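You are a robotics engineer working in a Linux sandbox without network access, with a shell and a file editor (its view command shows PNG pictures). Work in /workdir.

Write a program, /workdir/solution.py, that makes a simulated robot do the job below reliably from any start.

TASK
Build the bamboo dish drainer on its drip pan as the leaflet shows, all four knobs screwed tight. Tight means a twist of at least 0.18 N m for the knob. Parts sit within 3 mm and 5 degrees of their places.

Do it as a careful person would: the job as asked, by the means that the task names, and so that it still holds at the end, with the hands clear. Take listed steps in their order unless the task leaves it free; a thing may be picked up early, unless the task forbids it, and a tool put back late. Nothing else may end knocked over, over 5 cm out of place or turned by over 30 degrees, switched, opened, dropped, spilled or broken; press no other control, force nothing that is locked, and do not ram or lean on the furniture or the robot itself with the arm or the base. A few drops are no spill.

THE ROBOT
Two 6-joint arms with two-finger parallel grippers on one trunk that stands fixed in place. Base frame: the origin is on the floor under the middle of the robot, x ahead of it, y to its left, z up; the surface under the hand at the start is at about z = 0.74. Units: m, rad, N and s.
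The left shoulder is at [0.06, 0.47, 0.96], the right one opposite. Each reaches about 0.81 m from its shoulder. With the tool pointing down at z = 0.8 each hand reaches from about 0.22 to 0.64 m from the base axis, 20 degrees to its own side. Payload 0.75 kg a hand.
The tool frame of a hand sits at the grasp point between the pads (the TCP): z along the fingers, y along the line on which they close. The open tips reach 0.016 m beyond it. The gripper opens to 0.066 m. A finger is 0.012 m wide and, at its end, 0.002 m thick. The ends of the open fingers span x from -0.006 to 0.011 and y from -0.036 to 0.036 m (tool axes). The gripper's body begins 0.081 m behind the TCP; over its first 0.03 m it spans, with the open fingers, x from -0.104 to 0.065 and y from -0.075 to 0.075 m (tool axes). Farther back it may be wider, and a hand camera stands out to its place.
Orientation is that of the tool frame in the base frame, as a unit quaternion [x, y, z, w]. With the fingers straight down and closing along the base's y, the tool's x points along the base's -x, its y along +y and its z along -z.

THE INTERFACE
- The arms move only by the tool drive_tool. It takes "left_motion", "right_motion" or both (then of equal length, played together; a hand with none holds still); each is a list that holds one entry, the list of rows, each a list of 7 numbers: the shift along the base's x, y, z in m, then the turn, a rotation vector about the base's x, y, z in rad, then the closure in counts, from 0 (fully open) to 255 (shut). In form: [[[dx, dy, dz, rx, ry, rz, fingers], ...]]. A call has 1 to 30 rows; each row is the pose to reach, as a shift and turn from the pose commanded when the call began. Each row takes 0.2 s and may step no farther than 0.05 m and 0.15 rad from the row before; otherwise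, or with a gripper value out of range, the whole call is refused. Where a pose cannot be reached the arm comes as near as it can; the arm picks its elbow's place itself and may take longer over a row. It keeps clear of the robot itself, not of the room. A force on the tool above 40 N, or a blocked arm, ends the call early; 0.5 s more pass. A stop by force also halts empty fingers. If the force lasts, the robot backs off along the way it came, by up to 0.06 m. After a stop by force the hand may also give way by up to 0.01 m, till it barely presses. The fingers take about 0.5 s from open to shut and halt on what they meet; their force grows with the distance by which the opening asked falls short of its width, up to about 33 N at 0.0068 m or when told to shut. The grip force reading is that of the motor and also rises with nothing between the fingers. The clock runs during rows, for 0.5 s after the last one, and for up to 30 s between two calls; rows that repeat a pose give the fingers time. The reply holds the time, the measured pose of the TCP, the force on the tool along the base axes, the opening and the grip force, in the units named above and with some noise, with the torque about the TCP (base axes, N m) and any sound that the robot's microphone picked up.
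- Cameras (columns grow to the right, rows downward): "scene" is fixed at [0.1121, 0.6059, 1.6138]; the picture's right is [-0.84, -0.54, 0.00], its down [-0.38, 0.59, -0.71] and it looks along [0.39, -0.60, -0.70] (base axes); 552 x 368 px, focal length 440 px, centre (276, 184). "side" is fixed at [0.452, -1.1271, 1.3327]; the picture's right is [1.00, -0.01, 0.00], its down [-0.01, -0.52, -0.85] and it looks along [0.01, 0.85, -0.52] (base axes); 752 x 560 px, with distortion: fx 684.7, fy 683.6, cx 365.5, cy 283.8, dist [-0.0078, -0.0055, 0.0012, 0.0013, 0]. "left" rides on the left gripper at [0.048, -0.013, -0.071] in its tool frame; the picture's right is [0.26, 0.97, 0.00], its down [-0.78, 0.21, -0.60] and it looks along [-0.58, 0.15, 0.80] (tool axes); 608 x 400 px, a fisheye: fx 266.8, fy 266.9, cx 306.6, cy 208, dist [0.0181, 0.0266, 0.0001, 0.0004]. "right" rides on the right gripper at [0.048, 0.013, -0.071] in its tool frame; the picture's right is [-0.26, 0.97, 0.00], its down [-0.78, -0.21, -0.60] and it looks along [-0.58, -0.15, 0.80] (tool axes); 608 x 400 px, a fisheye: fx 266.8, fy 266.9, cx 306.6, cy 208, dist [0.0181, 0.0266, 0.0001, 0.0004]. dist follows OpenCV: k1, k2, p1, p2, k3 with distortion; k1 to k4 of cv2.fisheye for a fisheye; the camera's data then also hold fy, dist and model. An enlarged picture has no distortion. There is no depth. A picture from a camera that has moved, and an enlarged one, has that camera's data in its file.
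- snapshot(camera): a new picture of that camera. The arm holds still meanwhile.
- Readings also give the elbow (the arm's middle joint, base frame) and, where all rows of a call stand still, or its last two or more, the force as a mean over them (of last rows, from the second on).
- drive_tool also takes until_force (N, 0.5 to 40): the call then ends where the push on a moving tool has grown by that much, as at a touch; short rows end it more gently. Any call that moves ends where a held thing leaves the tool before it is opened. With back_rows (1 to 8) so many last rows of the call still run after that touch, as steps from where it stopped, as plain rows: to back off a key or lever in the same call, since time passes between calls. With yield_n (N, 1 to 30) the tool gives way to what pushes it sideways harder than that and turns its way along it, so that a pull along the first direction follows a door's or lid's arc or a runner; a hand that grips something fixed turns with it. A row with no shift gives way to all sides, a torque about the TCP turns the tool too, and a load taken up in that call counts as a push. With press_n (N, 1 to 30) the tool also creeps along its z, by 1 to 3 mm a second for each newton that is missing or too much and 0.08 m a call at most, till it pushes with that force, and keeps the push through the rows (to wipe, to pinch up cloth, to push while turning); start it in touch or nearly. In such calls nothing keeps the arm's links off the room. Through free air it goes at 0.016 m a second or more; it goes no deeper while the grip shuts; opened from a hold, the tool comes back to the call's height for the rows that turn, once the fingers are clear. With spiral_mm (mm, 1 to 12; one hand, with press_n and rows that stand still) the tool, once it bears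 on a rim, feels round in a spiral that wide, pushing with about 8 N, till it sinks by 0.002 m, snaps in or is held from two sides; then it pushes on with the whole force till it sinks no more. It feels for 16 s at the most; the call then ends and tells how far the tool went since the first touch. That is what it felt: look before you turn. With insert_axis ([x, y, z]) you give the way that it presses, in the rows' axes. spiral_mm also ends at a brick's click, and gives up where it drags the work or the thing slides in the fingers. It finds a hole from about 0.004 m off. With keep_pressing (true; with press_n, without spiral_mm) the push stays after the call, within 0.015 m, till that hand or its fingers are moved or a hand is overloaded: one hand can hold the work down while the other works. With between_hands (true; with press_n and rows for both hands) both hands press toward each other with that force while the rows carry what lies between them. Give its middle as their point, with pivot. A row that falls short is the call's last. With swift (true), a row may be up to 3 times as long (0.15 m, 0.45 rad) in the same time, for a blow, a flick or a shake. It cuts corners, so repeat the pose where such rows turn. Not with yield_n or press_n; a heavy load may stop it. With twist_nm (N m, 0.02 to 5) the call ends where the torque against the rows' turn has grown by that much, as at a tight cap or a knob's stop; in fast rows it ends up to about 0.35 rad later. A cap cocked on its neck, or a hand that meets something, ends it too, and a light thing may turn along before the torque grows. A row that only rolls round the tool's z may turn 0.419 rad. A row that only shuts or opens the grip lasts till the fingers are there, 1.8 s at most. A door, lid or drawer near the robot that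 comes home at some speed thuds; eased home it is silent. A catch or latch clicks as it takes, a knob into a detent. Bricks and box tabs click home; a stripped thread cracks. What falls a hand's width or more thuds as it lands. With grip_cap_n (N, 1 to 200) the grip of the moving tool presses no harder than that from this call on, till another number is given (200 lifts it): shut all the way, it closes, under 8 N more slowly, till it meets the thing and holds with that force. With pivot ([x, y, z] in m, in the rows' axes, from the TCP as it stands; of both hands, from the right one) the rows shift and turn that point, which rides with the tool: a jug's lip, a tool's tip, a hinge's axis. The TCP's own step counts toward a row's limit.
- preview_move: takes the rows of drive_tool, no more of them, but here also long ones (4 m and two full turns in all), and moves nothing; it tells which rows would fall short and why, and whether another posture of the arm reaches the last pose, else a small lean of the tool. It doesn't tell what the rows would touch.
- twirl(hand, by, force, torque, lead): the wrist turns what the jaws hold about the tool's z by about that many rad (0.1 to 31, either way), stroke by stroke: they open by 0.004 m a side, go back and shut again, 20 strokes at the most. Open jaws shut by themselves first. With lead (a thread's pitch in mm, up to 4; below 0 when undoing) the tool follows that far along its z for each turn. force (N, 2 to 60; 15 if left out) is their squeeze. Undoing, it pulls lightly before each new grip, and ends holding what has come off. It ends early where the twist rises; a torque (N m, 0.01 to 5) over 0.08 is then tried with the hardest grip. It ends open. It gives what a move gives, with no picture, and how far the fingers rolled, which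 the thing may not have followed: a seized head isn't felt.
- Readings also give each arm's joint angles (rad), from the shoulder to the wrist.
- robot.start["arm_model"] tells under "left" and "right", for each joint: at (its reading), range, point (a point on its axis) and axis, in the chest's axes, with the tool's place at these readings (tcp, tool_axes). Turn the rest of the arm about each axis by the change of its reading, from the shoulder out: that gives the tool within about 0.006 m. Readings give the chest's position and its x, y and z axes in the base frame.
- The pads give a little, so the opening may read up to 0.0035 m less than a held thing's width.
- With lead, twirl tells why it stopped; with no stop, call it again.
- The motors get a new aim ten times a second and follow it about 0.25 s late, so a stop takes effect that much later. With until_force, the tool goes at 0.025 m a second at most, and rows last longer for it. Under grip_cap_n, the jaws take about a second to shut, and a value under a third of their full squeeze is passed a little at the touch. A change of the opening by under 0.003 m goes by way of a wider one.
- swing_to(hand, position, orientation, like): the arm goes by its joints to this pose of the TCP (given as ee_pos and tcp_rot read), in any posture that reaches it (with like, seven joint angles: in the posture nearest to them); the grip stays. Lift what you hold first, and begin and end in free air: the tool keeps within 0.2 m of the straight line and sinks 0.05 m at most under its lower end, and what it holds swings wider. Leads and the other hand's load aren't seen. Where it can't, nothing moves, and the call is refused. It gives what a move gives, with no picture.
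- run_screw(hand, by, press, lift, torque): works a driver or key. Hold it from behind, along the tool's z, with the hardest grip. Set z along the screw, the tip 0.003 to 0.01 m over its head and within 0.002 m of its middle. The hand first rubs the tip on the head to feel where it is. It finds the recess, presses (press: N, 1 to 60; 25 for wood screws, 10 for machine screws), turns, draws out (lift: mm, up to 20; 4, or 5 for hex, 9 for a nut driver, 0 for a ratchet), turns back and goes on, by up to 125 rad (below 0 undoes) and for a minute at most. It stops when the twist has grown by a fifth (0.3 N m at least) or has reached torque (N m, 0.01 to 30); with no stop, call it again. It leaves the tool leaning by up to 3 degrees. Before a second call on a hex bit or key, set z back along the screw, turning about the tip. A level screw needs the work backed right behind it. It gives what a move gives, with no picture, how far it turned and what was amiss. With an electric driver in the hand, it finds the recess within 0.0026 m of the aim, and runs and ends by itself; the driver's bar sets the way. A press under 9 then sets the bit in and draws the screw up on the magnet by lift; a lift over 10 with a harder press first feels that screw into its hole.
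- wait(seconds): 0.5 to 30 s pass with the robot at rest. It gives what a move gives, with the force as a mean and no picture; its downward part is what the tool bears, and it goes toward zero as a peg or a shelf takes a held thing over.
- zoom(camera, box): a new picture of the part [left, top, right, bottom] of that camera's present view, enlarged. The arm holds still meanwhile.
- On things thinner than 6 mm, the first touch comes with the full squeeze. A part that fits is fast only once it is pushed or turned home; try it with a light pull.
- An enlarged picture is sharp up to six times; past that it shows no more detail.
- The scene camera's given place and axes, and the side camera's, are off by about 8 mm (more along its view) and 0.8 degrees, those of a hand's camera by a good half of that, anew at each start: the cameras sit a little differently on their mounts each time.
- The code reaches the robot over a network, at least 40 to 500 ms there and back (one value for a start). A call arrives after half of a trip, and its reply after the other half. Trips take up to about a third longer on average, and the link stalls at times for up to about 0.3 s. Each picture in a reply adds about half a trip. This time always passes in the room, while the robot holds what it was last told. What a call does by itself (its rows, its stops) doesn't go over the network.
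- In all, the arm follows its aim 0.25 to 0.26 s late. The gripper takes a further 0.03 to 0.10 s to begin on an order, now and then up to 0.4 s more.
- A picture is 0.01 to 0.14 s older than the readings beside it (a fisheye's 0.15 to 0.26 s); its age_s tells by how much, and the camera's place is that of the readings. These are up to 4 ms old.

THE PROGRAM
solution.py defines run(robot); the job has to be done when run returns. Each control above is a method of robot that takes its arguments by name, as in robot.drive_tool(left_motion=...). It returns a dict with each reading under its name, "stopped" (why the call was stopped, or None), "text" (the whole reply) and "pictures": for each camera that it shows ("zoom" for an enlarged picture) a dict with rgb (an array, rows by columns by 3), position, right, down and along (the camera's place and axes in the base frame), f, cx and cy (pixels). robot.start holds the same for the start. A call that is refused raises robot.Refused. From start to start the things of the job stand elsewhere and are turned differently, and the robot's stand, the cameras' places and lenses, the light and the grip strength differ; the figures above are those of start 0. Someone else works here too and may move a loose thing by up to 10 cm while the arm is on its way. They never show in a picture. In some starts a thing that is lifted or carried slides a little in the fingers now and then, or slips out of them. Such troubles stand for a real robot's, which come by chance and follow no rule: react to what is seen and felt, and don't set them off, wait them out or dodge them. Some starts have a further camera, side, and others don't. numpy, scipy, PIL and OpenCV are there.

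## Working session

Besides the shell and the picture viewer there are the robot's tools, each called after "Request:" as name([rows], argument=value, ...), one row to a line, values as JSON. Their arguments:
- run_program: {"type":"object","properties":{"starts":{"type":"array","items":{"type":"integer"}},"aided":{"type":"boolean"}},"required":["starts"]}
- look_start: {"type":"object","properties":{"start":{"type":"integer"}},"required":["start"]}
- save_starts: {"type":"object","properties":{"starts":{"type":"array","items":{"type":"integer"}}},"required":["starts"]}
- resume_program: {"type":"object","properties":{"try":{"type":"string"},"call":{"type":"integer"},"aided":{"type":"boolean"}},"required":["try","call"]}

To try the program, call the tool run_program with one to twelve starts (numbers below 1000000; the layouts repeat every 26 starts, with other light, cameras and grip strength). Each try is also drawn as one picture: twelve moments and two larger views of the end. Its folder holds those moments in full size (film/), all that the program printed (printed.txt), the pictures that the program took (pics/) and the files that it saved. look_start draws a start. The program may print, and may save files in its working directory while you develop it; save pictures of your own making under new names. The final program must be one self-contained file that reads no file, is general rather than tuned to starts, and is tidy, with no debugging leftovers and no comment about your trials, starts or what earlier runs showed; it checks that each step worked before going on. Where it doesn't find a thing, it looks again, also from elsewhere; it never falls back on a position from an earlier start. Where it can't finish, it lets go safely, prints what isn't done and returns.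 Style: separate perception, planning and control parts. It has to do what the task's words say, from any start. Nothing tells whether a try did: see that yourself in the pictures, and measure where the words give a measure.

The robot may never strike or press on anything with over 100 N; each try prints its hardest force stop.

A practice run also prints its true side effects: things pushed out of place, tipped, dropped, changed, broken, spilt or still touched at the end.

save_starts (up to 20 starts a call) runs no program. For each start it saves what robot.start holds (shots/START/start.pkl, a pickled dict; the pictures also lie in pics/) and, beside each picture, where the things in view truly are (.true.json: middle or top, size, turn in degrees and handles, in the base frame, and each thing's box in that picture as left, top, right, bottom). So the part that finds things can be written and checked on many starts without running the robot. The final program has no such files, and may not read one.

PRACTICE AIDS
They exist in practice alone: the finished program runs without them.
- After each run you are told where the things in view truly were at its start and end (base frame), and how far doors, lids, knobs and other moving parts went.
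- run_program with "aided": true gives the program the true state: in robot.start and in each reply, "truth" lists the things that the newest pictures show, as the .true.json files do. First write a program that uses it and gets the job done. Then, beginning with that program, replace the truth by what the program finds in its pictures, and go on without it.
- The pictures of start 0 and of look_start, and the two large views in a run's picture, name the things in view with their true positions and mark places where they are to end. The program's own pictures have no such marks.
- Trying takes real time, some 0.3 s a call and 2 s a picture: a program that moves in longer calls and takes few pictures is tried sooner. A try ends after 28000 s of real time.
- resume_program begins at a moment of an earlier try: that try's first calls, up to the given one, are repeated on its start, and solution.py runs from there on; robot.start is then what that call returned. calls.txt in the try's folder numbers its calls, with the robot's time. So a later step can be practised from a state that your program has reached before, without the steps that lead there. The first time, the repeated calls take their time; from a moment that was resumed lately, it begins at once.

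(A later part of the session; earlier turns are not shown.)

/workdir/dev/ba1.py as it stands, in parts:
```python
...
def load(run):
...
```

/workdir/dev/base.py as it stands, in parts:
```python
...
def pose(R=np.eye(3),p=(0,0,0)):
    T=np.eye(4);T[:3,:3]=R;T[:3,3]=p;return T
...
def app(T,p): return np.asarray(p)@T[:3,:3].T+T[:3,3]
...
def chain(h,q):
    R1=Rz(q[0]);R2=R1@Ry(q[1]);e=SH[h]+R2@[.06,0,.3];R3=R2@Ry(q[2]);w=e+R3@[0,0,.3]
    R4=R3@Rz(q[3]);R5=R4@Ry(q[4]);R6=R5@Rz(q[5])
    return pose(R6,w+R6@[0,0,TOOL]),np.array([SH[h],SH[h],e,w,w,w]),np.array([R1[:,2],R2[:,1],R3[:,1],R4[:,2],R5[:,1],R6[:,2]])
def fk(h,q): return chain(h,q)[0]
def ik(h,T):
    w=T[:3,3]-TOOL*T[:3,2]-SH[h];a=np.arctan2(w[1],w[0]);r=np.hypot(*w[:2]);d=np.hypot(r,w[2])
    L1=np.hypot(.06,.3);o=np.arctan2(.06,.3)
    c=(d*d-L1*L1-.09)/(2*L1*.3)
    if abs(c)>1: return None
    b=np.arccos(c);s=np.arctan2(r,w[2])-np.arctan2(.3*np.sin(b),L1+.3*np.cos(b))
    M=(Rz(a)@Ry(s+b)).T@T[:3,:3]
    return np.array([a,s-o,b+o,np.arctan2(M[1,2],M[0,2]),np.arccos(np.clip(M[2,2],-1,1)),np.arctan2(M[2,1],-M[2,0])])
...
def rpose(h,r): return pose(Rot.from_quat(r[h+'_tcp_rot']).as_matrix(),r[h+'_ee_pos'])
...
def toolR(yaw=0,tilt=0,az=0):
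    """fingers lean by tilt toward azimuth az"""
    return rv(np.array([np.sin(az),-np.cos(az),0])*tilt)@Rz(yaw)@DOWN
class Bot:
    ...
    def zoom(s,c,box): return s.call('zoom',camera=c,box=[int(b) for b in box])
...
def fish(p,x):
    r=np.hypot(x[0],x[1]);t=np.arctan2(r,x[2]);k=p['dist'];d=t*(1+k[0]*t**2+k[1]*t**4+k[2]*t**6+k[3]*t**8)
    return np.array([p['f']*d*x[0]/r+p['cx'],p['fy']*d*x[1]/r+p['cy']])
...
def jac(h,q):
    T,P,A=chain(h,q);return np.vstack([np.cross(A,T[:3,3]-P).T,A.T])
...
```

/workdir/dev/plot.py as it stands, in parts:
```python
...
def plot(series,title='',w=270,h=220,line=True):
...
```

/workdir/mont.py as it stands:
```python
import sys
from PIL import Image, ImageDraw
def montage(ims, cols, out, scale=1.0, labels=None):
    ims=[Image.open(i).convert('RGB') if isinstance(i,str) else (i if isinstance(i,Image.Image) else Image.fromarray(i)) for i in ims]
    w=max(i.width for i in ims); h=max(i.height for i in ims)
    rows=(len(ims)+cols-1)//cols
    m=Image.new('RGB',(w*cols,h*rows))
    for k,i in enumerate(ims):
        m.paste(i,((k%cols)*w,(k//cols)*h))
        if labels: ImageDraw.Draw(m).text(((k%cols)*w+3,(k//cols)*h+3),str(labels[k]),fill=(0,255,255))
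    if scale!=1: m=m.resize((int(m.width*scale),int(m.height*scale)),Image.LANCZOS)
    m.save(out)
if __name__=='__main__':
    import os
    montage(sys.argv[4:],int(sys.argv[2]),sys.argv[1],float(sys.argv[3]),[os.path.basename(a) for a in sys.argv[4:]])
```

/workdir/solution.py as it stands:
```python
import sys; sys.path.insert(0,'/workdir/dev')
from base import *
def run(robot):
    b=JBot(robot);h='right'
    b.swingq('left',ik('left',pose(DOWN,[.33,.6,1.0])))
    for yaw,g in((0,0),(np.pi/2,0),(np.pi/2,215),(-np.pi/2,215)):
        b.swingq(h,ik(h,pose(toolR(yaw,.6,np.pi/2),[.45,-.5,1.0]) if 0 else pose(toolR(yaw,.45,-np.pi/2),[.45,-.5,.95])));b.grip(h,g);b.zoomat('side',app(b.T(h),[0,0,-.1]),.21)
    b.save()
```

View /workdir/pics/m1.png

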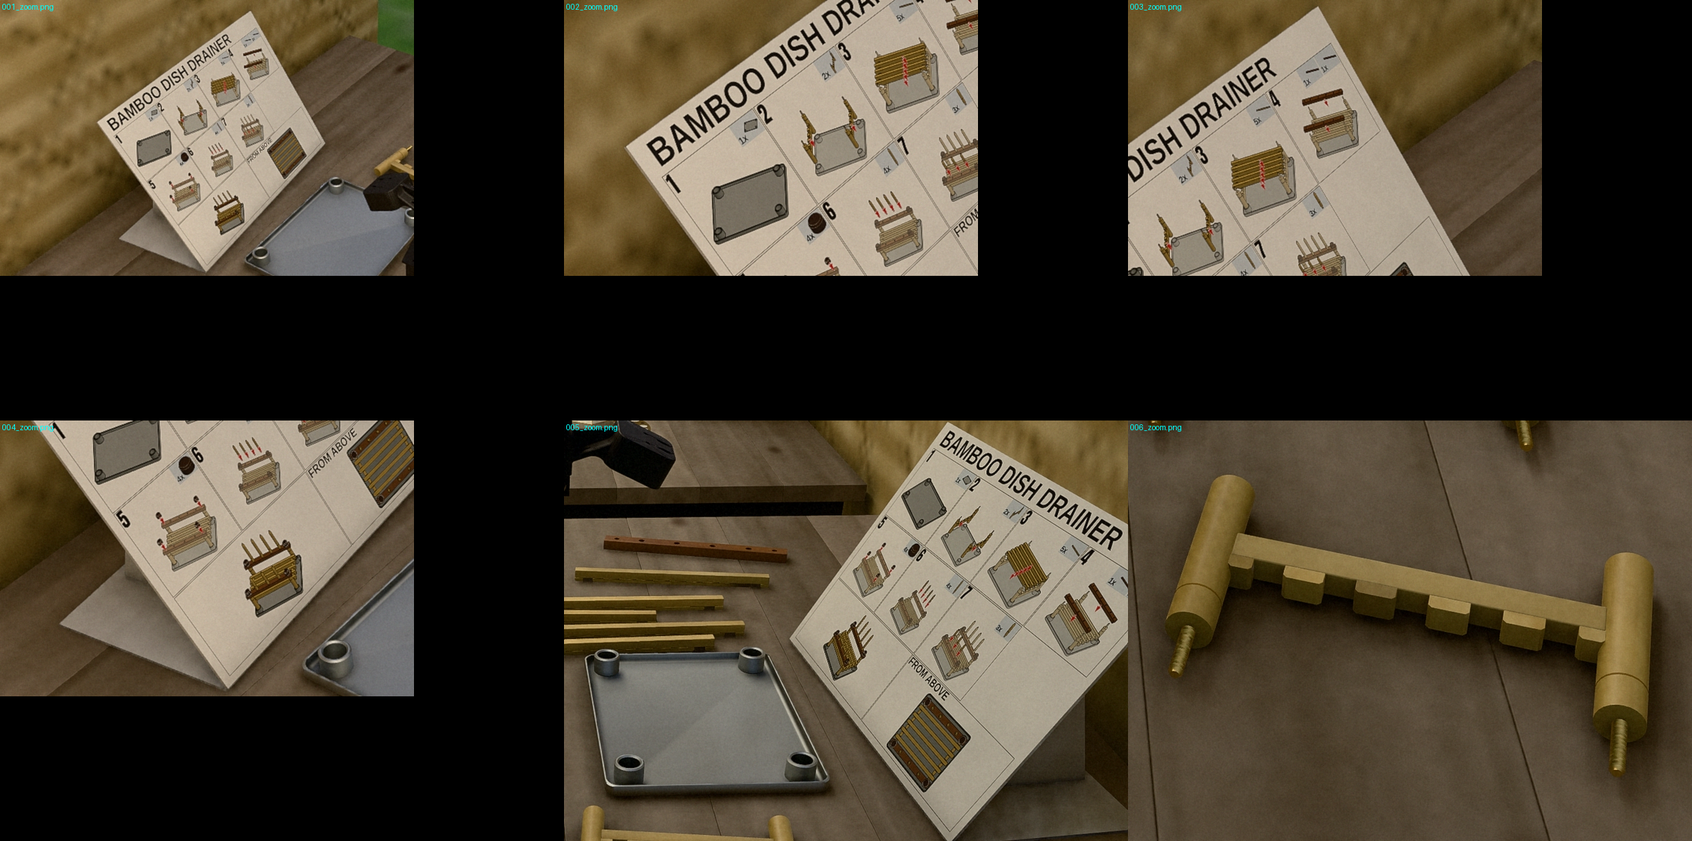

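```bash
cd /workdir && python3 - <<'E'
import pickle
L=pickle.load(open('runs/011_start0/log.pkl','rb'))
for n,k,r in L[:5]:
    print(n,k,{a:(b if a not in('pictures','text','arm_model') else '..') for a,b in r.items()})
    if n!='start':print(r['text'][-400:])
print(L[0][2]['arm_model']['right'])
print({k:v for k,v in L[4][2]['pictures']['zoom'].items() if k!='rgb'})
E
head -20 runs/011_start0/calls.txt; ls runs/011_start0; cat dev/kin2.py
```

```text
start {} {'stopped': None, 'text': '..', 'time': 0.0, 'left_ee_pos': [0.3481, 0.0526, 0.9732], 'left_tcp_rot': [0.003, 1.0, 0.008, -0.005], 'left_force': [-0.3, -0.1, 0.0], 'left_torque': [0.02, -0.02, -0.02], 'left_finger_gap': 0.066, 'left_grasp_force': 0.1, 'left_joint angles': [0.967, 0.565, 0.0, 1.035, 0.0, 1.56, 0.96], 'left_elbow': [0.18, 0.2961, 1.181], 'right_ee_pos': [0.4627, -0.3437, 0.9846], 'right_tcp_rot': [-0.001, 1.0, -0.004, -0.006], 'right_force': [0.7, 0.8, -0.9], 'right_torque': [-0.01, -0.02, 0.01], 'right_finger_gap': 0.066, 'right_grasp_force': 0.2, 'right_joint angles': [0.305, 0.241, 0.0, 1.506, -0.002, 1.408, 0.304], 'right_elbow': [0.1839, -0.4311, 1.2369], 'chest position': [0.0001, -0.0001, 0.9602], 'chest axes': [[1.0, 0.0, 0.0], [0.0, 1.0, 0.0], [0.0, 0.0, 1.0]], 'truth': [{'name': 'drip pan', 'centre': [0.656, -0.14, 0.753], 'size': [0.28, 0.22, 0.026], 'yaw': -90.0, 'tilt': 0, 'foot_top_z': [0.74, 0.766]}, {'name': 'end frame', 'centre': [0.61, -0.385, 0.75], 'size': [0.02, 0.19, 0.113], 'yaw': -97.0, 'tilt': 90, 'foot_top_z': [0.74, 0.76]}, {'name': 'end frame', 'centre': [0.614, -0.557, 0.75], 'size': [0.02, 0.19, 0.113], 'yaw': -108.0, 'tilt': 90, 'foot_top_z': [0.74, 0.76]}, {'name': 'slat', 'centre': [0.574, 0.032, 0.748], 'size': [0.266, 0.012, 0.016], 'yaw': 2.0, 'tilt': 0, 'foot_top_z':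 [0.74, 0.756]}, {'name': 'slat', 'centre': [0.618, 0.072, 0.748], 'size': [0.266, 0.012, 0.016], 'yaw': 1.0, 'tilt': 0, 'foot_top_z': [0.74, 0.756]}, {'name': 'slat', 'centre': [0.512, 0.115, 0.748], 'size': [0.266, 0.012, 0.016], 'yaw': -2.0, 'tilt': 0, 'foot_top_z': [0.74, 0.756]}, {'name': 'slat', 'centre': [0.606, 0.154, 0.748], 'size': [0.266, 0.012, 0.016], 'yaw': 0.0, 'tilt': 0, 'foot_top_z': [0.74, 0.756]}, {'name': 'slat', 'centre': [0.683, 0.239, 0.748], 'size': [0.266, 0.012, 0.016], 'yaw': -7.0, 'tilt': 0, 'foot_top_z': [0.74, 0.756]}, {'name': 'four-peg rail', 'centre': [0.732, 0.346, 0.747], 'size': [0.266, 0.022, 0.014], 'yaw': 166.0, 'tilt': 0, 'foot_top_z': [0.74, 0.754]}, {'name': 'long peg', 'centre': [0.45, -0.345, 0.803], 'size': [0.013, 0.013, 0.113], 'yaw': -89.0, 'tilt': 0, 'foot_top_z': [0.747, 0.86]}, {'name': 'long peg', 'centre': [0.451, -0.387, 0.803], 'size': [0.013, 0.013, 0.113], 'yaw': -89.0, 'tilt': 0, 'foot_top_z': [0.747, 0.86]}, {'name': 'long peg', 'centre': [0.451, -0.429, 0.803], 'size': [0.013, 0.013, 0.113], 'yaw': -89.0, 'tilt': 0, 'foot_top_z': [0.747, 0.86]}, {'name': 'long peg', 'centre': [0.451, -0.471, 0.803], 'size': [0.013, 0.013, 0.113], 'yaw': -89.0, 'tilt': 0, 'foot_top_z': [0.747, 0.86]}, {'name': 'three-peg rail', 'centre': [0.45, -0.154, 0.747], 'size': [0.266, 0.022, 0.014], 'yaw': -95.0, 'tilt': 0, 'foot_top_z': [0.74, 0.754]}, {'name': 'short peg', 'centre': [0.408, -0.367, 0.786], 'size': [0.013, 0.013, 0.078], 'yaw': -89.0, 'tilt': 0, 'foot_top_z': [0.747, 0.825]}, {'name': 'short peg', 'centre': [0.409, -0.409, 0.786], 'size': [0.013, 0.013, 0.078], 'yaw': -89.0, 'tilt': 0, 'foot_top_z': [0.747, 0.825]}], 'pictures': '..', 'arm_model': '..'}
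swing_to {'hand': 'left', 'position': [0.3300000000000002, 0.6, 1.0], 'orientation': [4.631077773112342e-19, 1.0, 6.218494389575412e-17, 2.0311174992147515e-16], 'like': [-0.44872334401072106, -0.17434130633881736, 0.0, 1.9674984239522375, 7.7108603467809e-17, 1.3484355359763724, -0.44872334401072106]} {'stopped': None, 'text': '..', 'time': 2.5, 'left_ee_pos': [0.3312, 0.5989, 0.9944], 'left_tcp_rot': [0.0, 1.0, -0.006, -0.01], 'left_force': [5.4, 1.2, 1.0], 'left_torque': [-0.08, 0.06, 0.0], 'left_finger_gap': 0.066, 'left_grasp_force': 0.1, 'left_joint angles': [-0.445, -0.15, 0.0, 1.962, 0.0, 1.354, -0.445], 'left_elbow': [0.073, 0.476, 1.2659], 'right_ee_pos': [0.4628, -0.3439, 0.9846], 'right_tcp_rot': [-0.001, 1.0, -0.004, -0.006], 'right_force': [-1.3, 0.2, -0.1], 'right_torque': [0.04, 0.01, -0.01], 'right_finger_gap': 0.066, 'right_grasp_force': 0.0, 'right_joint angles': [0.305, 0.241, 0.0, 1.506, -0.005, 1.408, 0.304], 'right_elbow': [0.1839, -0.4311, 1.2369], 'chest position': [0.0001, -0.0001, 0.9602], 'chest axes': [[1.0, 0.0001, 0.0], [-0.0001, 1.0, 0.0], [0.0, 0.0, 1.0]], 'truth': [{'name': 'drip pan', 'centre': [0.656, -0.14, 0.753], 'size': [0.28, 0.22, 0.026], 'yaw': -90.0, 'tilt': 0, 'foot_top_z': [0.74, 0.766]}, {'name': 'end frame', 'centre': [0.61, -0.385, 0.75], 'size': [0.02, 0.19, 0.113], 'yaw': -97.0, 'tilt': 90, 'foot_top_z': [0.74, 0.76]}, {'name': 'end frame', 'centre': [0.614, -0.557, 0.75], 'size': [0.02, 0.19, 0.113], 'yaw': -108.0, 'tilt': 90, 'foot_top_z': [0.74, 0.76]}, {'name': 'slat', 'centre': [0.574, 0.032, 0.748], 'size': [0.266, 0.012, 0.016], 'yaw': 2.0, 'tilt': 0, 'foot_top_z': [0.74, 0.756]}, {'name': 'slat', 'centre': [0.618, 0.072, 0.748], 'size': [0.266, 0.012, 0.016], 'yaw': 1.0, 'tilt': 0, 'foot_top_z': [0.74, 0.756]}, {'name':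 'slat', 'centre': [0.512, 0.115, 0.748], 'size': [0.266, 0.012, 0.016], 'yaw': -2.0, 'tilt': 0, 'foot_top_z': [0.74, 0.756]}, {'name': 'slat', 'centre': [0.606, 0.154, 0.748], 'size': [0.266, 0.012, 0.016], 'yaw': 0.0, 'tilt': 0, 'foot_top_z': [0.74, 0.756]}, {'name': 'slat', 'centre': [0.683, 0.239, 0.748], 'size': [0.266, 0.012, 0.016], 'yaw': -7.0, 'tilt': 0, 'foot_top_z': [0.74, 0.756]}, {'name': 'four-peg rail', 'centre': [0.732, 0.346, 0.747], 'size': [0.266, 0.022, 0.014], 'yaw': 166.0, 'tilt': 0, 'foot_top_z': [0.74, 0.754]}, {'name': 'long peg', 'centre': [0.45, -0.345, 0.803], 'size': [0.013, 0.013, 0.113], 'yaw': -89.0, 'tilt': 0, 'foot_top_z': [0.747, 0.86]}, {'name': 'long peg', 'centre': [0.451, -0.387, 0.803], 'size': [0.013, 0.013, 0.113], 'yaw': -89.0, 'tilt': 0, 'foot_top_z': [0.747, 0.86]}, {'name': 'long peg', 'centre': [0.451, -0.429, 0.803], 'size': [0.013, 0.013, 0.113], 'yaw': -89.0, 'tilt': 0, 'foot_top_z': [0.747, 0.86]}, {'name': 'long peg', 'centre': [0.451, -0.471, 0.803], 'size': [0.013, 0.013, 0.113], 'yaw': -89.0, 'tilt': 0, 'foot_top_z': [0.747, 0.86]}, {'name': 'three-peg rail', 'centre': [0.45, -0.154, 0.747], 'size': [0.266, 0.022, 0.014], 'yaw': -95.0, 'tilt': 0, 'foot_top_z': [0.74, 0.754]}, {'name': 'short peg', 'centre': [0.408, -0.367, 0.786], 'size': [0.013, 0.013, 0.078], 'yaw': -89.0, 'tilt': 0, 'foot_top_z': [0.747, 0.825]}, {'name': 'short peg', 'centre': [0.409, -0.409, 0.786], 'size': [0.013, 0.013, 0.078], 'yaw': -89.0, 'tilt': 0, 'foot_top_z': [0.747, 0.825]}], 'pictures': '..', 'real': 1.1095802783966064}
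4628, -0.3439, 0.9846]
right_tcp_rot: [-0.001, 1.0, -0.004, -0.006]
right_force: [-1.3, 0.2, -0.1]
right_torque: [0.04, 0.01, -0.01]
right_finger_gap: 0.066
right_grasp_force: 0.0
right_joint angles: [0.305, 0.241, 0.0, 1.506, -0.005, 1.408, 0.304]
right_elbow: [0.1839, -0.4311, 1.2369]
chest position: [0.0001, -0.0001, 0.9602]
chest axes: [[1.0, 0.0001, 0.0], [-0.0001, 1.0, 0.0], [0.0, 0.0, 1.0]]
swing_to {'hand': 'right', 'position': [0.4500000000000001, -0.5, 0.95], 'orientation': [1.950672729645839e-17, 0.9747941070689433, -0.22310636213174545, 1.0067360449705082e-16], 'like': [0.14478140842662424, 0.19249546012133192, 0.0, 1.7650761015229688, -0.46515141081709377, 1.2854053271631811, 0.300894800950466]} {'stopped': None, 'text': '..', 'time': 4.1, 'left_ee_pos': [0.3306, 0.5993, 0.9942], 'left_tcp_rot': [0.001, 1.0, -0.006, -0.01], 'left_force': [3.5, 2.4, 1.0], 'left_torque': [-0.06, 0.07, 0.02], 'left_finger_gap': 0.066, 'left_grasp_force': 0.0, 'left_joint angles': [-0.447, -0.152, 0.0, 1.963, 0.0, 1.354, -0.45], 'left_elbow': [0.0719, 0.4758, 1.2662], 'right_ee_pos': [0.4492, -0.4982, 0.9396], 'right_tcp_rot': [-0.003, 0.975, -0.223, -0.016], 'right_force': [6.3, 1.0, -0.8], 'right_torque': [0.0, 0.17, -0.05], 'right_finger_gap': 0.066, 'right_grasp_force': 0.0, 'right_joint angles': [0.147, 0.223, 0.0, 1.759, -0.459, 1.292, 0.298], 'right_elbow': [0.1831, -0.452, 1.2389], 'chest position': [0.0001, -0.0001, 0.9602], 'chest axes': [[1.0, 0.0, 0.0], [0.0, 1.0, 0.0], [0.0, 0.0, 1.0]], 'truth': [{'name': 'drip pan', 'centre': [0.656, -0.14, 0.753], 'size': [0.28, 0.22, 0.026], 'yaw': -90.0, 'tilt': 0, 'foot_top_z': [0.74, 0.766]}, {'name': 'end frame', 'centre': [0.61, -0.385, 0.75], 'size': [0.02, 0.19, 0.113], 'yaw': -97.0, 'tilt': 90, 'foot_top_z': [0.74, 0.76]},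 {'name': 'end frame', 'centre': [0.614, -0.557, 0.75], 'size': [0.02, 0.19, 0.113], 'yaw': -108.0, 'tilt': 90, 'foot_top_z': [0.74, 0.76]}, {'name': 'slat', 'centre': [0.574, 0.032, 0.748], 'size': [0.266, 0.012, 0.016], 'yaw': 2.0, 'tilt': 0, 'foot_top_z': [0.74, 0.756]}, {'name': 'slat', 'centre': [0.618, 0.072, 0.748], 'size': [0.266, 0.012, 0.016], 'yaw': 1.0, 'tilt': 0, 'foot_top_z': [0.74, 0.756]}, {'name': 'slat', 'centre': [0.512, 0.115, 0.748], 'size': [0.266, 0.012, 0.016], 'yaw': -2.0, 'tilt': 0, 'foot_top_z': [0.74, 0.756]}, {'name': 'slat', 'centre': [0.606, 0.154, 0.748], 'size': [0.266, 0.012, 0.016], 'yaw': 0.0, 'tilt': 0, 'foot_top_z': [0.74, 0.756]}, {'name': 'slat', 'centre': [0.683, 0.239, 0.748], 'size': [0.266, 0.012, 0.016], 'yaw': -7.0, 'tilt': 0, 'foot_top_z': [0.74, 0.756]}, {'name': 'four-peg rail', 'centre': [0.732, 0.346, 0.747], 'size': [0.266, 0.022, 0.014], 'yaw': 166.0, 'tilt': 0, 'foot_top_z': [0.74, 0.754]}, {'name': 'long peg', 'centre': [0.45, -0.345, 0.803], 'size': [0.013, 0.013, 0.113], 'yaw': -89.0, 'tilt': 0, 'foot_top_z': [0.747, 0.86]}, {'name': 'long peg', 'centre': [0.451, -0.387, 0.803], 'size': [0.013, 0.013, 0.113], 'yaw': -89.0, 'tilt': 0, 'foot_top_z': [0.747, 0.86]}, {'name': 'long peg', 'centre': [0.451, -0.429, 0.803], 'size': [0.013, 0.013, 0.113], 'yaw': -89.0, 'tilt': 0, 'foot_top_z': [0.747, 0.86]}, {'name': 'long peg', 'centre': [0.451, -0.471, 0.803], 'size': [0.013, 0.013, 0.113], 'yaw': -89.0, 'tilt': 0, 'foot_top_z': [0.747, 0.86]}, {'name': 'three-peg rail', 'centre': [0.45, -0.154, 0.747], 'size': [0.266, 0.022, 0.014], 'yaw': -95.0, 'tilt': 0, 'foot_top_z': [0.74, 0.754]}, {'name': 'short peg', 'centre': [0.408, -0.367, 0.786], 'size': [0.013, 0.013, 0.078], 'yaw': -89.0, 'tilt': 0, 'foot_top_z': [0.747,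 0.825]}, {'name': 'short peg', 'centre': [0.409, -0.409, 0.786], 'size': [0.013, 0.013, 0.078], 'yaw': -89.0, 'tilt': 0, 'foot_top_z': [0.747, 0.825]}], 'pictures': '..', 'real': 0.7102513313293457}
pos: [0.4492, -0.4982, 0.9396]
right_tcp_rot: [-0.003, 0.975, -0.223, -0.016]
right_force: [6.3, 1.0, -0.8]
right_torque: [0.0, 0.17, -0.05]
right_finger_gap: 0.066
right_grasp_force: 0.0
right_joint angles: [0.147, 0.223, 0.0, 1.759, -0.459, 1.292, 0.298]
right_elbow: [0.1831, -0.452, 1.2389]
chest position: [0.0001, -0.0001, 0.9602]
chest axes: [[1.0, 0.0, 0.0], [0.0, 1.0, 0.0], [0.0, 0.0, 1.0]]
drive_tool {'right_motion': [[[0.0, 0.0, 0.0, 0.0, 0.0, 0.0, 0], [0.0, 0.0, 0.0, 0.0, 0.0, 0.0, 0]]]} {'stopped': None, 'text': '..', 'time': 5.3, 'left_ee_pos': [0.3304, 0.5993, 0.9941], 'left_tcp_rot': [0.001, 1.0, -0.006, -0.01], 'left_force': [3.1, 1.9, -0.1], 'left_mean force': [3.95, 1.64, 0.52], 'left_torque': [-0.12, 0.04, 0.0], 'left_finger_gap': 0.066, 'left_grasp_force': 0.1, 'left_joint angles': [-0.447, -0.154, 0.0, 1.965, 0.0, 1.354, -0.45], 'left_elbow': [0.0719, 0.4758, 1.2662], 'right_ee_pos': [0.4491, -0.4985, 0.9396], 'right_tcp_rot': [-0.003, 0.974, -0.224, -0.015], 'right_force': [6.4, 1.1, 0.6], 'right_mean force': [5.77, 0.78, -0.26], 'right_torque': [0.05, 0.12, -0.07], 'right_finger_gap': 0.066, 'right_grasp_force': 0.0, 'right_joint angles': [0.147, 0.223, 0.0, 1.761, -0.461, 1.292, 0.298], 'right_elbow': [0.1831, -0.452, 1.2389], "right joints allow a turn about the tool's z of": [2.618, -3.316], 'chest position': [0.0001, -0.0001, 0.9602], 'chest axes': [[1.0, 0.0, 0.0], [0.0, 1.0, 0.0], [0.0, 0.0, 1.0]], 'truth': [{'name': 'drip pan', 'centre': [0.656, -0.14, 0.753], 'size': [0.28, 0.22, 0.026], 'yaw': -90.0, 'tilt': 0, 'foot_top_z': [0.74, 0.766]}, {'name':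 'end frame', 'centre': [0.61, -0.385, 0.75], 'size': [0.02, 0.19, 0.113], 'yaw': -97.0, 'tilt': 90, 'foot_top_z': [0.74, 0.76]}, {'name': 'end frame', 'centre': [0.614, -0.557, 0.75], 'size': [0.02, 0.19, 0.113], 'yaw': -108.0, 'tilt': 90, 'foot_top_z': [0.74, 0.76]}, {'name': 'slat', 'centre': [0.574, 0.032, 0.748], 'size': [0.266, 0.012, 0.016], 'yaw': 2.0, 'tilt': 0, 'foot_top_z': [0.74, 0.756]}, {'name': 'slat', 'centre': [0.618, 0.072, 0.748], 'size': [0.266, 0.012, 0.016], 'yaw': 1.0, 'tilt': 0, 'foot_top_z': [0.74, 0.756]}, {'name': 'slat', 'centre': [0.512, 0.115, 0.748], 'size': [0.266, 0.012, 0.016], 'yaw': -2.0, 'tilt': 0, 'foot_top_z': [0.74, 0.756]}, {'name': 'slat', 'centre': [0.606, 0.154, 0.748], 'size': [0.266, 0.012, 0.016], 'yaw': 0.0, 'tilt': 0, 'foot_top_z': [0.74, 0.756]}, {'name': 'slat', 'centre': [0.683, 0.239, 0.748], 'size': [0.266, 0.012, 0.016], 'yaw': -7.0, 'tilt': 0, 'foot_top_z': [0.74, 0.756]}, {'name': 'four-peg rail', 'centre': [0.732, 0.346, 0.747], 'size': [0.266, 0.022, 0.014], 'yaw': 166.0, 'tilt': 0, 'foot_top_z': [0.74, 0.754]}, {'name': 'long peg', 'centre': [0.45, -0.345, 0.803], 'size': [0.013, 0.013, 0.113], 'yaw': -89.0, 'tilt': 0, 'foot_top_z': [0.747, 0.86]}, {'name': 'long peg', 'centre': [0.451, -0.387, 0.803], 'size': [0.013, 0.013, 0.113], 'yaw': -89.0, 'tilt': 0, 'foot_top_z': [0.747, 0.86]}, {'name': 'long peg', 'centre': [0.451, -0.429, 0.803], 'size': [0.013, 0.013, 0.113], 'yaw': -89.0, 'tilt': 0, 'foot_top_z': [0.747, 0.86]}, {'name': 'long peg', 'centre': [0.451, -0.471, 0.803], 'size': [0.013, 0.013, 0.113], 'yaw': -89.0, 'tilt': 0, 'foot_top_z': [0.747, 0.86]}, {'name': 'three-peg rail', 'centre': [0.45, -0.154, 0.747], 'size': [0.266, 0.022, 0.014], 'yaw': -95.0, 'tilt': 0, 'foot_top_z': [0.74, 0.754]}, {'name':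 'short peg', 'centre': [0.408, -0.367, 0.786], 'size': [0.013, 0.013, 0.078], 'yaw': -89.0, 'tilt': 0, 'foot_top_z': [0.747, 0.825]}, {'name': 'short peg', 'centre': [0.409, -0.409, 0.786], 'size': [0.013, 0.013, 0.078], 'yaw': -89.0, 'tilt': 0, 'foot_top_z': [0.747, 0.825]}], 'pictures': '..', 'real': 0.5164501667022705}
.6]
right_mean force: [5.77, 0.78, -0.26]
right_torque: [0.05, 0.12, -0.07]
right_finger_gap: 0.066
right_grasp_force: 0.0
right_joint angles: [0.147, 0.223, 0.0, 1.761, -0.461, 1.292, 0.298]
right_elbow: [0.1831, -0.452, 1.2389]
right joints allow a turn about the tool's z of: [2.618, -3.316]
chest position: [0.0001, -0.0001, 0.9602]
chest axes: [[1.0, 0.0, 0.0], [0.0, 1.0, 0.0], [0.0, 0.0, 1.0]]
zoom {'camera': 'side', 'box': [160, 61, 553, 336]} {'stopped': None, 'text': '..', '1.91 times; it has an f, cx and cy of its own': '', 'truth': [{'name': 'drip pan', 'centre': [0.656, -0.14, 0.753], 'size': [0.28, 0.22, 0.026], 'yaw': -90.0, 'tilt': 0, 'foot_top_z': [0.74, 0.766]}, {'name': 'end frame', 'centre': [0.61, -0.385, 0.75], 'size': [0.02, 0.19, 0.113], 'yaw': -97.0, 'tilt': 90, 'foot_top_z': [0.74, 0.76]}, {'name': 'end frame', 'centre': [0.614, -0.557, 0.75], 'size': [0.02, 0.19, 0.113], 'yaw': -108.0, 'tilt': 90, 'foot_top_z': [0.74, 0.76]}, {'name': 'slat', 'centre': [0.574, 0.032, 0.748], 'size': [0.266, 0.012, 0.016], 'yaw': 2.0, 'tilt': 0, 'foot_top_z': [0.74, 0.756]}, {'name': 'slat', 'centre': [0.618, 0.072, 0.748], 'size': [0.266, 0.012, 0.016], 'yaw': 1.0, 'tilt': 0, 'foot_top_z': [0.74, 0.756]}, {'name': 'slat', 'centre': [0.512, 0.115, 0.748], 'size': [0.266, 0.012, 0.016], 'yaw': -2.0, 'tilt': 0, 'foot_top_z': [0.74, 0.756]}, {'name': 'slat', 'centre': [0.606, 0.154, 0.748], 'size': [0.266, 0.012, 0.016], 'yaw': 0.0, 'tilt': 0, 'foot_top_z':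 [0.74, 0.756]}, {'name': 'slat', 'centre': [0.683, 0.239, 0.748], 'size': [0.266, 0.012, 0.016], 'yaw': -7.0, 'tilt': 0, 'foot_top_z': [0.74, 0.756]}, {'name': 'four-peg rail', 'centre': [0.732, 0.346, 0.747], 'size': [0.266, 0.022, 0.014], 'yaw': 166.0, 'tilt': 0, 'foot_top_z': [0.74, 0.754]}, {'name': 'long peg', 'centre': [0.45, -0.345, 0.803], 'size': [0.013, 0.013, 0.113], 'yaw': -89.0, 'tilt': 0, 'foot_top_z': [0.747, 0.86]}, {'name': 'long peg', 'centre': [0.451, -0.387, 0.803], 'size': [0.013, 0.013, 0.113], 'yaw': -89.0, 'tilt': 0, 'foot_top_z': [0.747, 0.86]}, {'name': 'long peg', 'centre': [0.451, -0.429, 0.803], 'size': [0.013, 0.013, 0.113], 'yaw': -89.0, 'tilt': 0, 'foot_top_z': [0.747, 0.86]}, {'name': 'long peg', 'centre': [0.451, -0.471, 0.803], 'size': [0.013, 0.013, 0.113], 'yaw': -89.0, 'tilt': 0, 'foot_top_z': [0.747, 0.86]}, {'name': 'three-peg rail', 'centre': [0.45, -0.154, 0.747], 'size': [0.266, 0.022, 0.014], 'yaw': -95.0, 'tilt': 0, 'foot_top_z': [0.74, 0.754]}, {'name': 'short peg', 'centre': [0.408, -0.367, 0.786], 'size': [0.013, 0.013, 0.078], 'yaw': -89.0, 'tilt': 0, 'foot_top_z': [0.747, 0.825]}, {'name': 'short peg', 'centre': [0.409, -0.409, 0.786], 'size': [0.013, 0.013, 0.078], 'yaw': -89.0, 'tilt': 0, 'foot_top_z': [0.747, 0.825]}], 'pictures': '..', 'real': 2.0984277725219727}
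1.91 times; it has an f, cx and cy of its own
{'at': [0.30508, 0.24138, 0.0, 1.50639, -0.00209, 1.40831, 0.30351], 'range': [[-3.05433, 3.05433], [-1.81514, 1.22173], [0.0, 0.0], [0.03491, 3.10669], [-3.05433, 3.05433], [-1.8326, 2.19911], [-3.05433, 3.05433]], 'point': [[0.06, -0.47, -0.048], [0.06, -0.47, 0.0], [0.06, -0.47, 0.0], [0.1836, -0.4311, 0.2771], [0.3713, -0.3719, 0.2418], [0.4652, -0.3424, 0.2242], [0.4639, -0.343, 0.1195]], 'axis': [[0.0, 0.0, 1.0], [-0.3004, 0.9538, 0.0], [0.0, 0.0, 0.0], [-0.3004, 0.9538, 0.0], [0.9389, 0.2957, -0.1761], [-0.3008, 0.9537, -0.002], [-0.0132, -0.0062, -0.9999]], 'slides': [False, False, False, False, False, False, False], 'tcp': [0.4627, -0.3436, 0.0245], 'tool_axes': [[-0.9999, -0.0012, 0.0124], [-0.0013, 1.0, -0.0062], [-0.0124, -0.0062, -0.9999]]}
{'position': array([ 0.452 , -1.1271,  1.3327]), 'right': array([ 0.9999, -0.0127,  0.    ]), 'down': array([-0.0066, -0.5196, -0.8544]), 'along': array([ 0.0108,  0.8543, -0.5197]), 'f': 1306.7, 'cx': 393.8, 'cy': 444.2, 'age_s': 0.11}
1 2.5 s swing_to
2 4.1 s swing_to
3 5.3 s drive_tool
4 5.7 s zoom
5 8.0 s swing_to
6 9.3 s drive_tool
7 9.6 s zoom
8 10.8 s swing_to
9 12.3 s drive_tool
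10 12.6 s zoom
11 16.1 s swing_to
12 17.4 s drive_tool
13 17.7 s zoom
calls.txt
film
film.png
log.pkl
pics
printed.txt
solution.py
from base import *
def feats(h,q):
    T,P,A=chain(h,q);g=np.array([0,0,-1.]);L=[P[2]-P[1],P[3]-P[2],T[:3,2]*.1,T[:3,0]*.1]
    return np.array([[A[j]@np.cross(l,g)*(k>=min(j-1,2)) for k,l in enumerate(L)] for j in range(6)])
for run in ('runs/005_start0','runs/005_start3','runs/005_start21'):
  log=pickle.load(open(run+'/log.pkl','rb'))
  for h in ('right','left'):
    E=[];TA=[];G=[];DQ=[];qp=jq(h,log[0][2]);dr=[]
    for i,(n,k,r) in enumerate(log):
        if n=='swing_to' and k['hand']==h and log[i+1][0]=='wait':
            r0=r;r=log[i+1][2];qc=ik(h,pose(Rot.from_quat(k['orientation']).as_matrix(),k['position']));q=ik(h,rpose(h,r))
            E.append(q-qc);TA.append(jac(h,q).T@np.r_[r[h+'_force'],r[h+'_torque']]);G.append(feats(h,q));DQ.append(np.sign(q-qp));qp=q;dr.append(np.array(r[h+'_ee_pos'])-r0[h+'_ee_pos'])
    E,TA,G,DQ=map(np.array,(E,TA,G,DQ));print(run,h,'drift',np.std(dr,0))
    for j in range(6):
        A=np.c_[TA[:,j],np.ones(len(E))*(j in(0,)),G[:,j]];c=np.linalg.lstsq(A,E[:,j],rcond=None)[0]
        print('  j',j+1,'err mean %.4f sd %.4f'%(E[:,j].mean(),E[:,j].std()),'tau mean %.2f sd %.2f'%(TA[:,j].mean(),TA[:,j].std()),'fric %.2f'%np.mean(-TA[:,j]*DQ[:,j]),'coef',c,'res %.4f'%(E[:,j]-A@c).std())
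```

```bash
cd /workdir && cat > dev/kin3.py <<'E'
from base import *
def grav(h,q):
    T,P,A=chain(h,q);C=[(P[1]+P[2])/2,(P[2]+P[3])/2,app(T,[-.015,0,-.11])];M=[.8,.73,.8];first=[1,3,5]
    return np.array([sum(A[j]@np.cross(c-P[j],[0,0,-9.81*m]) for c,m,f in zip(C,M,first) if j<=f) for j in range(6)])
E=[];TA=[];G=[]
for run in ('runs/005_start0','runs/005_start3','runs/005_start21'):
  log=pickle.load(open(run+'/log.pkl','rb'))
  for h in ('right','left'):
    for i,(n,k,r) in enumerate(log):
        if n=='swing_to' and k['hand']==h and log[i+1][0]=='wait':
            r=log[i+1][2];qc=ik(h,pose(Rot.from_quat(k['orientation']).as_matrix(),k['position']));q=ik(h,rpose(h,r))
            E.append(q-qc);TA.append(jac(h,q).T@np.r_[r.get(h+'_mean force',r[h+'_force']),r[h+'_torque']]);G.append(grav(h,q))
E,TA,G=map(np.array,(E,TA,G))
for j in range(6):
    A=np.c_[TA[:,j],G[:,j],np.ones(len(E))];c=np.linalg.lstsq(A,E[:,j],rcond=None)[0];print(j+1,c*1e3,'res',(E[:,j]-A@c).std()*1e3,'tau sd',TA[:,j].std(), 'inv',1e3/np.linalg.lstsq(np.c_[E[:,j],G[:,j]],TA[:,j],rcond=None)[0][0])
    if j in(1,2,4): print('   |tau| vs |G|',np.polyfit(abs(G[:,j]),abs(TA[:,j]),1))
E
python3 dev/kin3.py; head -c 1500 runs/008_start0/solution.py
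```

```text
1 [ 0.8161  0.     -0.2395] res 2.1175350012026306 tau sd 0.24362905901471257 inv 80.67807657777384
2 [-7.2269 -3.6917 47.3452] res 10.31027725910406 tau sd 0.5587213610600724 inv -64.83307121780545
   |tau| vs |G| [ 0.231  -1.1434]
3 [ 3.3898  2.5625 -1.0197] res 4.767815330105288 tau sd 1.8119171568415355 inv 5.4394193177180785
   |tau| vs |G| [-0.341   2.9064]
4 [12.4257 13.9126 -0.145 ] res 2.8734712824349913 tau sd 0.07687649687688553 inv 125.65950918156894
5 [-0.5304 15.3828 -1.3361] res 4.557298689244398 tau sd 1.3973653645641704 inv -20.882512667363248
   |tau| vs |G| [-0.8514  1.4025]
6 [52.6574 26.7923  0.0578] res 4.220344303074655 tau sd 0.02660327254342882 inv 582.9210409674233
import sys; sys.path.insert(0,'/workdir/dev')
from base import *
def run(robot):
    b=JBot(robot);h='right';out={};rng=np.random.default_rng(1)
    try:
        q0=ik(h,pose(toolR(.3),[.5,-.2,.88]));b.swingq(h,q0)
        amp=np.array([.012,.04,.03,.02,.02,.02]);L=[]
        for x in np.r_[np.linspace(0,1,11),np.linspace(.9,-1,20),np.linspace(-.9,.5,15)]:
            r=b.qrows(h,[q0+amp*x]);L.append((b.qc[h]-q0,b.q(h)-q0,jq(h,r)-q0))
        out['sweep']=np.array(L);L=[]
        A=np.array([.008,.028,.02,.012,.012,.012])
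        for n in (8,14):
          for i in range(8):
            q=q0+rng.uniform(-1,1,6)*.05
            r=b.qrows(h,[(q+b.qc[h])/2]+[q+A*(-1)**k*(1-k/n) for k in range(n+1)]);e=b.q(h)-q;p=b.T(h)[:3,3]
            b.call('wait',seconds=1);L.append((e,b.q(h)-q,np.r_[p-fk(h,q)[:3,3],b.T(h)[:3,3]-p]))
        out['dither']=np.array(L);L=[]
        for i in range(30):
            qp=b.q(h);q=q0+rng.uniform(-1,1,6)*(.08 if i<15 else .03);qs=b.qc[h]
            r=b.qrows(h,[qs+(q-qs)*t for t in (.2,.5,.75,.9,1)]);e=b.q(h)-q
            b.call('wait',seconds=1);L.append((e,b.q(h)-q,b.q(h)-qp))
        out['moves']=np.array(L)
    finally: pickle.dump(out,open('out.pkl','wb'))
```

```bash
cd /workdir && python3 - <<'E'
import pickle,sys,json,glob
sys.path.insert(0,'dev')
from base import *
for run in ('runs/004_start0','runs/005_start0'):
  L=pickle.load(open(run+'/log.pkl','rb'));n_=0
  for n,k,r in L:
    if n=='zoom' and k['camera'] in('left','right') and n_<6:
        n_+=1
        p=L[0][2]['pictures'][k['camera']];z=r['pictures']['zoom'];h,w=z['rgb'].shape[:2]
        f=lambda u,v:fish(p,np.array([(u-z['cx'])/z['f'],(v-z['cy'])/z['f'],1])).round()
        print(k['box'],w,h,z['f'],'corners',f(0,0),f(w,h),'mid',f(w/2,h/2),'edges',f(0,h/2)[0],f(w/2,0)[1],f(w,h/2)[0],f(w/2,h)[1])
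print({k:v for k,v in p.items() if k!='rgb'})
E
cat dev/s2.py
```

```text
from tools import *
ims=[]
for n in sys.argv[1:]:
    s,V,tr=load_survey('/workdir/runs/010_start'+n);s.restore(pickle.load(open('/workdir/runs/010_start%s/scene.pkl'%n,'rb')));ims.append(chartim(Chart(V,height=0.004)))
montage(ims,3,'/workdir/pics/m2.png',.6,sys.argv[1:])Traceback (most recent call last):
  File "<stdin>", line 5, in <module>
FileNotFoundError: [Errno 2] No such file or directory: 'runs/004_start0/log.pkl'
```

```bash
cd /workdir && ls runs/*/log.pkl; python3 - <<'E'
import pickle,sys,json,glob
sys.path.insert(0,'dev')
from base import *
from PIL import Image
def show(box,p,z,w,h):
    f=lambda u,v:fish(p,np.array([(u-z['cx'])/z['f'],(v-z['cy'])/z['f'],1])).round()
    print(box,w,h,z['f'],z['cx'],z['cy'],'corners',f(0,0),f(w,h),'mid',f(w/2,h/2),'edges',f(0,h/2)[0],f(w/2,0)[1],f(w,h/2)[0],f(w/2,h)[1])
for run in glob.glob('runs/*/log.pkl'):
  L=pickle.load(open(run,'rb'));n_=0
  for n,k,r in L:
    if n=='zoom' and k['camera'] in('left','right') and n_<5:
        n_+=1
        p=L[0][2]['pictures'][k['camera']];z=r['pictures']['zoom'];h,w=z['rgb'].shape[:2];show(k['box'],p,z,w,h)
p=json.load(open('runs/010_start0/pics/000_right.json'));z=json.load(open(sorted(glob.glob('runs/010_start0/pics/*zoom.json'))[0]));show('survey',p,z,608,608)
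E
```

```text
runs/005_start0/log.pkl
runs/005_start21/log.pkl
runs/005_start3/log.pkl
runs/006_start0/log.pkl
runs/007_start0/log.pkl
runs/011_start0/log.pkl
[110, 10, 500, 390] 608 608 280.0 307.4 321.4 corners [112.   4.] [503. 396.] mid [303. 191.] edges 79.0 -26.0 531.0 425.0
[110, 10, 500, 390] 608 608 280.0 307.4 321.4 corners [112.   4.] [503. 396.] mid [303. 191.] edges 79.0 -26.0 531.0 425.0
[110, 10, 500, 390] 608 608 280.0 307.4 321.4 corners [112.   4.] [503. 396.] mid [303. 191.] edges 79.0 -26.0 531.0 425.0
[110, 10, 500, 390] 608 608 280.0 307.4 321.4 corners [112.   4.] [503. 396.] mid [303. 191.] edges 79.0 -26.0 531.0 425.0
[110, 10, 500, 390] 608 608 280.0 307.4 321.4 corners [112.   4.] [503. 396.] mid [303. 191.] edges 79.0 -26.0 531.0 425.0
[160, 10, 450, 300] 608 608 415.1 308.0 429.5 corners [161.   5.] [469. 305.] mid [304. 130.] edges 137.0 -11.0 472.0 317.0
[160, 10, 450, 300] 608 608 415.1 308.0 429.5 corners [161.   5.] [469. 305.] mid [304. 130.] edges 137.0 -11.0 472.0 317.0
[160, 10, 450, 300] 608 608 415.1 308.0 429.5 corners [161.   5.] [469. 305.] mid [304. 130.] edges 137.0 -11.0 472.0 317.0
[160, 10, 450, 300] 608 608 415.1 308.0 429.5 corners [161.   5.] [469. 305.] mid [304. 130.] edges 137.0 -11.0 472.0 317.0
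[160, 10, 450, 300] 608 608 415.1 308.0 429.5 corners [161.   5.] [469. 305.] mid [304. 130.] edges 137.0 -11.0 472.0 317.0
[209, 0, 409, 191] 608 608 625.2 295.8 640.7 corners [209.  -2.] [431. 195.] mid [310.  75.] edges 196.0 -10.0 423.0 194.0
[231, 0, 353, 92] 608 608 1056.7 379.3 1070.1 corners [232.  -4.] [361.  99.] mid [290.  39.] edges 225.0 -8.0 357.0 98.0
[145, 0, 468, 240] 608 608 354.1 304.1 475.5 corners [155. -30.] [494. 290.] mid [307.  87.] edges 122.0 -49.0 491.0 304.0
[153, 53, 247, 147] 608 608 1229.4 891.1 898.2 corners [153.  53.] [247. 147.] mid [194.  94.] edges 145.0 45.0 250.0 150.0
[203, 0, 282, 56] 608 608 1510.4 763.5 1549.8 corners [203.  -2.] [282.  58.] mid [239.  24.] edges 197.0 -7.0 283.0 61.0
[110, 10, 500, 390] 608 608 280.0 307.4 321.4 corners [112.   4.] [503. 396.] mid [303. 191.] edges 79.0 -26.0 531.0 425.0
[110, 10, 500, 390] 608 608 280.0 307.4 321.4 corners [112.   4.] [503. 396.] mid [303. 191.] edges 79.0 -26.0 531.0 425.0
[110, 10, 500, 390] 608 608 280.0 307.4 321.4 corners [112.   4.] [503. 396.] mid [303. 191.] edges 79.0 -26.0 531.0 425.0
[110, 10, 500, 390] 608 608 280.0 307.4 321.4 corners [112.   4.] [503. 396.] mid [303. 191.] edges 79.0 -26.0 531.0 425.0
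[110, 10, 500, 390] 608 608 280.0 307.4 321.4 corners [112.   4.] [503. 396.] mid [303. 191.] edges 79.0 -26.0 531.0 425.0
[110, 10, 500, 390] 608 608 280.0 307.4 321.4 corners [112.   4.] [503. 396.] mid [303. 191.] edges 79.0 -26.0 531.0 425.0
[110, 10, 500, 390] 608 608 280.0 307.4 321.4 corners [112.   4.] [503. 396.] mid [303. 191.] edges 79.0 -26.0 531.0 425.0
[110, 10, 500, 390] 608 608 280.0 307.4 321.4 corners [112.   4.] [503. 396.] mid [303. 191.] edges 79.0 -26.0 531.0 425.0
[110, 10, 500, 390] 608 608 280.0 307.4 321.4 corners [112.   4.] [503. 396.] mid [303. 191.] edges 79.0 -26.0 531.0 425.0
[110, 10, 500, 390] 608 608 280.0 307.4 321.4 corners [112.   4.] [503. 396.] mid [303. 191.] edges 79.0 -26.0 531.0 425.0
survey 608 608 280.0 307.4 321.4 corners [112.   4.] [503. 396.] mid [303. 191.] edges 79.0 -26.0 531.0 425.0
```

```bash
cd /workdir && cat dev/plot.py; python3 - <<'E'
import pickle,numpy as np
np.set_printoptions(precision=1,suppress=True,linewidth=170)
o=pickle.load(open('runs/008_start0/out.pkl','rb'));s=o['sweep']*1e3
for j in range(6): print('j',j+1,'cmd step',s[1,0,j],'\n',s[8:24,1,j],'\n',s[29:42,1,j])
print(o['dither'][:,0]*1e3)
E
```

```text
import numpy as np,cv2
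COL=[(220,0,0),(0,0,220),(0,150,0),(200,120,0),(150,0,150),(0,150,150)]
def plot(series,title='',w=270,h=220,line=True):
    im=np.full((h,w,3),255,np.uint8);X=np.concatenate([s[0] for s in series]);Y=np.concatenate([s[1] for s in series])
    x0,x1,y0,y1=X.min(),X.max()+1e-12,Y.min(),Y.max()+1e-12
    P=lambda x,y:(int(10+(x-x0)/(x1-x0)*(w-20)),int(h-15-(y-y0)/(y1-y0)*(h-35)))
    cv2.line(im,P(x0,0),P(x1,0),(190,)*3);cv2.line(im,P(0,y0),P(0,y1),(190,)*3)
    for k,(x,y) in enumerate(series):
        pts=[P(a,b) for a,b in zip(x,y)]
        if line: cv2.polylines(im,[np.array(pts)],False,COL[k%6])
        for p in pts: cv2.circle(im,p,2,COL[k%6],-1)
    cv2.putText(im,f'{title} y {y0:.3g}..{y1:.3g}',(3,12),0,.4,(0,0,0));cv2.putText(im,f'x {x0:.3g}..{x1:.3g}',(3,h-3),0,.4,(0,0,0));cv2.rectangle(im,(0,0),(w-1,h-1),(0,0,0));return im
j 1 cmd step 1.1999999999999789 
 [ 7.9  8.1 11.  11.  10.8 11.1 10.8  8.8  8.5  7.1  2.4  2.7  2.1  1.7  0.9 -4.1] 
 [-7.4 -8.7 -8.4 -8.3 -9.2 -8.4 -8.6 -8.7 -8.2 -5.5 -3.8 -3.4 -3.8]
j 2 cmd step 4.0000000000000036 
 [33.3 39.  40.8 43.8 45.4 46.2 43.2 44.5 42.9 41.6 42.6 40.5 39.3 29.7 26.8 24.3] 
 [ 4.3  0.8 -3.5 -4.4 -4.8 -5.3 -5.4 -5.  -3.9 -4.6  0.3  1.3  8.2]
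j 3 cmd step 2.9999999999998916 
 [35.9 35.4 41.9 40.6 34.8 33.3 38.1 34.4 33.5 22.  18.6 16.1 13.8 13.6 13.1 10.2] 
 [-17.2 -20.8 -21.7 -17.3 -15.8 -15.3 -10.7 -10.9  -8.8  -0.7   3.4   7.1   9.5]
j 4 cmd step 2.0 
 [14.6 16.1 15.  20.4 15.7 14.9 14.4 14.7  8.5  7.   7.8  0.9  1.1  2.  -5.1 -5. ] 
 [-19.6 -18.  -20.1 -20.1 -18.5 -12.2 -12.6 -12.   -6.1  -6.4  -6.3  -1.1  -0.4]
j 5 cmd step 2.0000000000000018 
 [ 7.7 10.6  9.4 14.1 18.1 17.   4.4  8.8  2.9  7.6  7.4  1.8  0.8 -2.9 -5.3 -4.3] 
 [-11.9 -11.9 -16.6 -20.  -17.6 -13.4 -13.5 -11.8  -6.5  -9.5  -7.6  -5.8   2. ]
j 6 cmd step 2.0000000000000018 
 [14.2 14.  17.1 17.4 18.8 19.3 17.   6.8  4.5  5.6  0.6  1.  -1.6 -0.3 -0.8 -5.9] 
 [-13.1 -17.  -14.1 -13.9 -15.3 -16.3 -16.3  -4.4  -5.6  -2.7   0.9   1.8   1.2]
[[-0.2 18.7 10.6  0.7  1.  -2.5]
 [-0.9 31.2  2.1 -1.2  3.3 -2.1]
 [-1.5 21.6  4.2  1.1 -1.4  1.1]
 [-0.7 28.3  6.5 -0.7  0.9 -0.3]
 [-4.  19.8 13.1  0.1 -4.5 -2.8]
 [ 1.4 25.1 14.2  0.6 -8.2  0.5]
 [ 1.5 15.4 16.4 -3.2 -2.   5.1]
 [ 3.1 19.3 20.7  0.8 -8.   1.6]
 [ 3.  15.5 -2.8  0.   6.3  3.7]
 [ 1.9 23.9 -1.9 -2.6  4.8  5.9]
 [ 0.7 28.   4.5 -0.9  3.6 -0.7]
 [-2.9 17.7 14.1 -2.5 -8.3  1. ]
 [ 0.1 23.4 16.   2.3 -8.9 -2.4]
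 [-3.3 13.8  7.5  1.1 -3.8  1.1]
 [ 0.7 20.3 15.9  1.1 -3.5 -0. ]
 [ 0.4 17.3  2.5 -1.9 -2.   4. ]]
```

```bash
cd /workdir && python3 - <<'E'
import pickle,numpy as np,sys
sys.path.insert(0,'dev')
from plot import plot
from mont import montage
from base import *
o=pickle.load(open('runs/008_start0/out.pkl','rb'));s=o['sweep']*1e3
ims=[plot([(np.arange(46),s[:,0,j]),(np.arange(46),s[:,2,j]),(np.arange(46),s[:,1,j])],'j%d'%(j+1),480,300) for j in range(6)]
h='right';q0=ik(h,pose(toolR(.3),[.5,-.2,.88]))
P=np.array([[fk(h,q0+r[k]/1e3)[:3,3]-fk(h,q0)[:3,3] for k in range(3)] for r in s])*1e3
ims+=[plot([(np.arange(46),P[:,0,j]),(np.arange(46),P[:,2,j]),(np.arange(46),P[:,1,j])],'xyz'[j],480,300) for j in range(3)]
montage(ims,3,'pics/m1.png')
E
```

```text
(no output)
```

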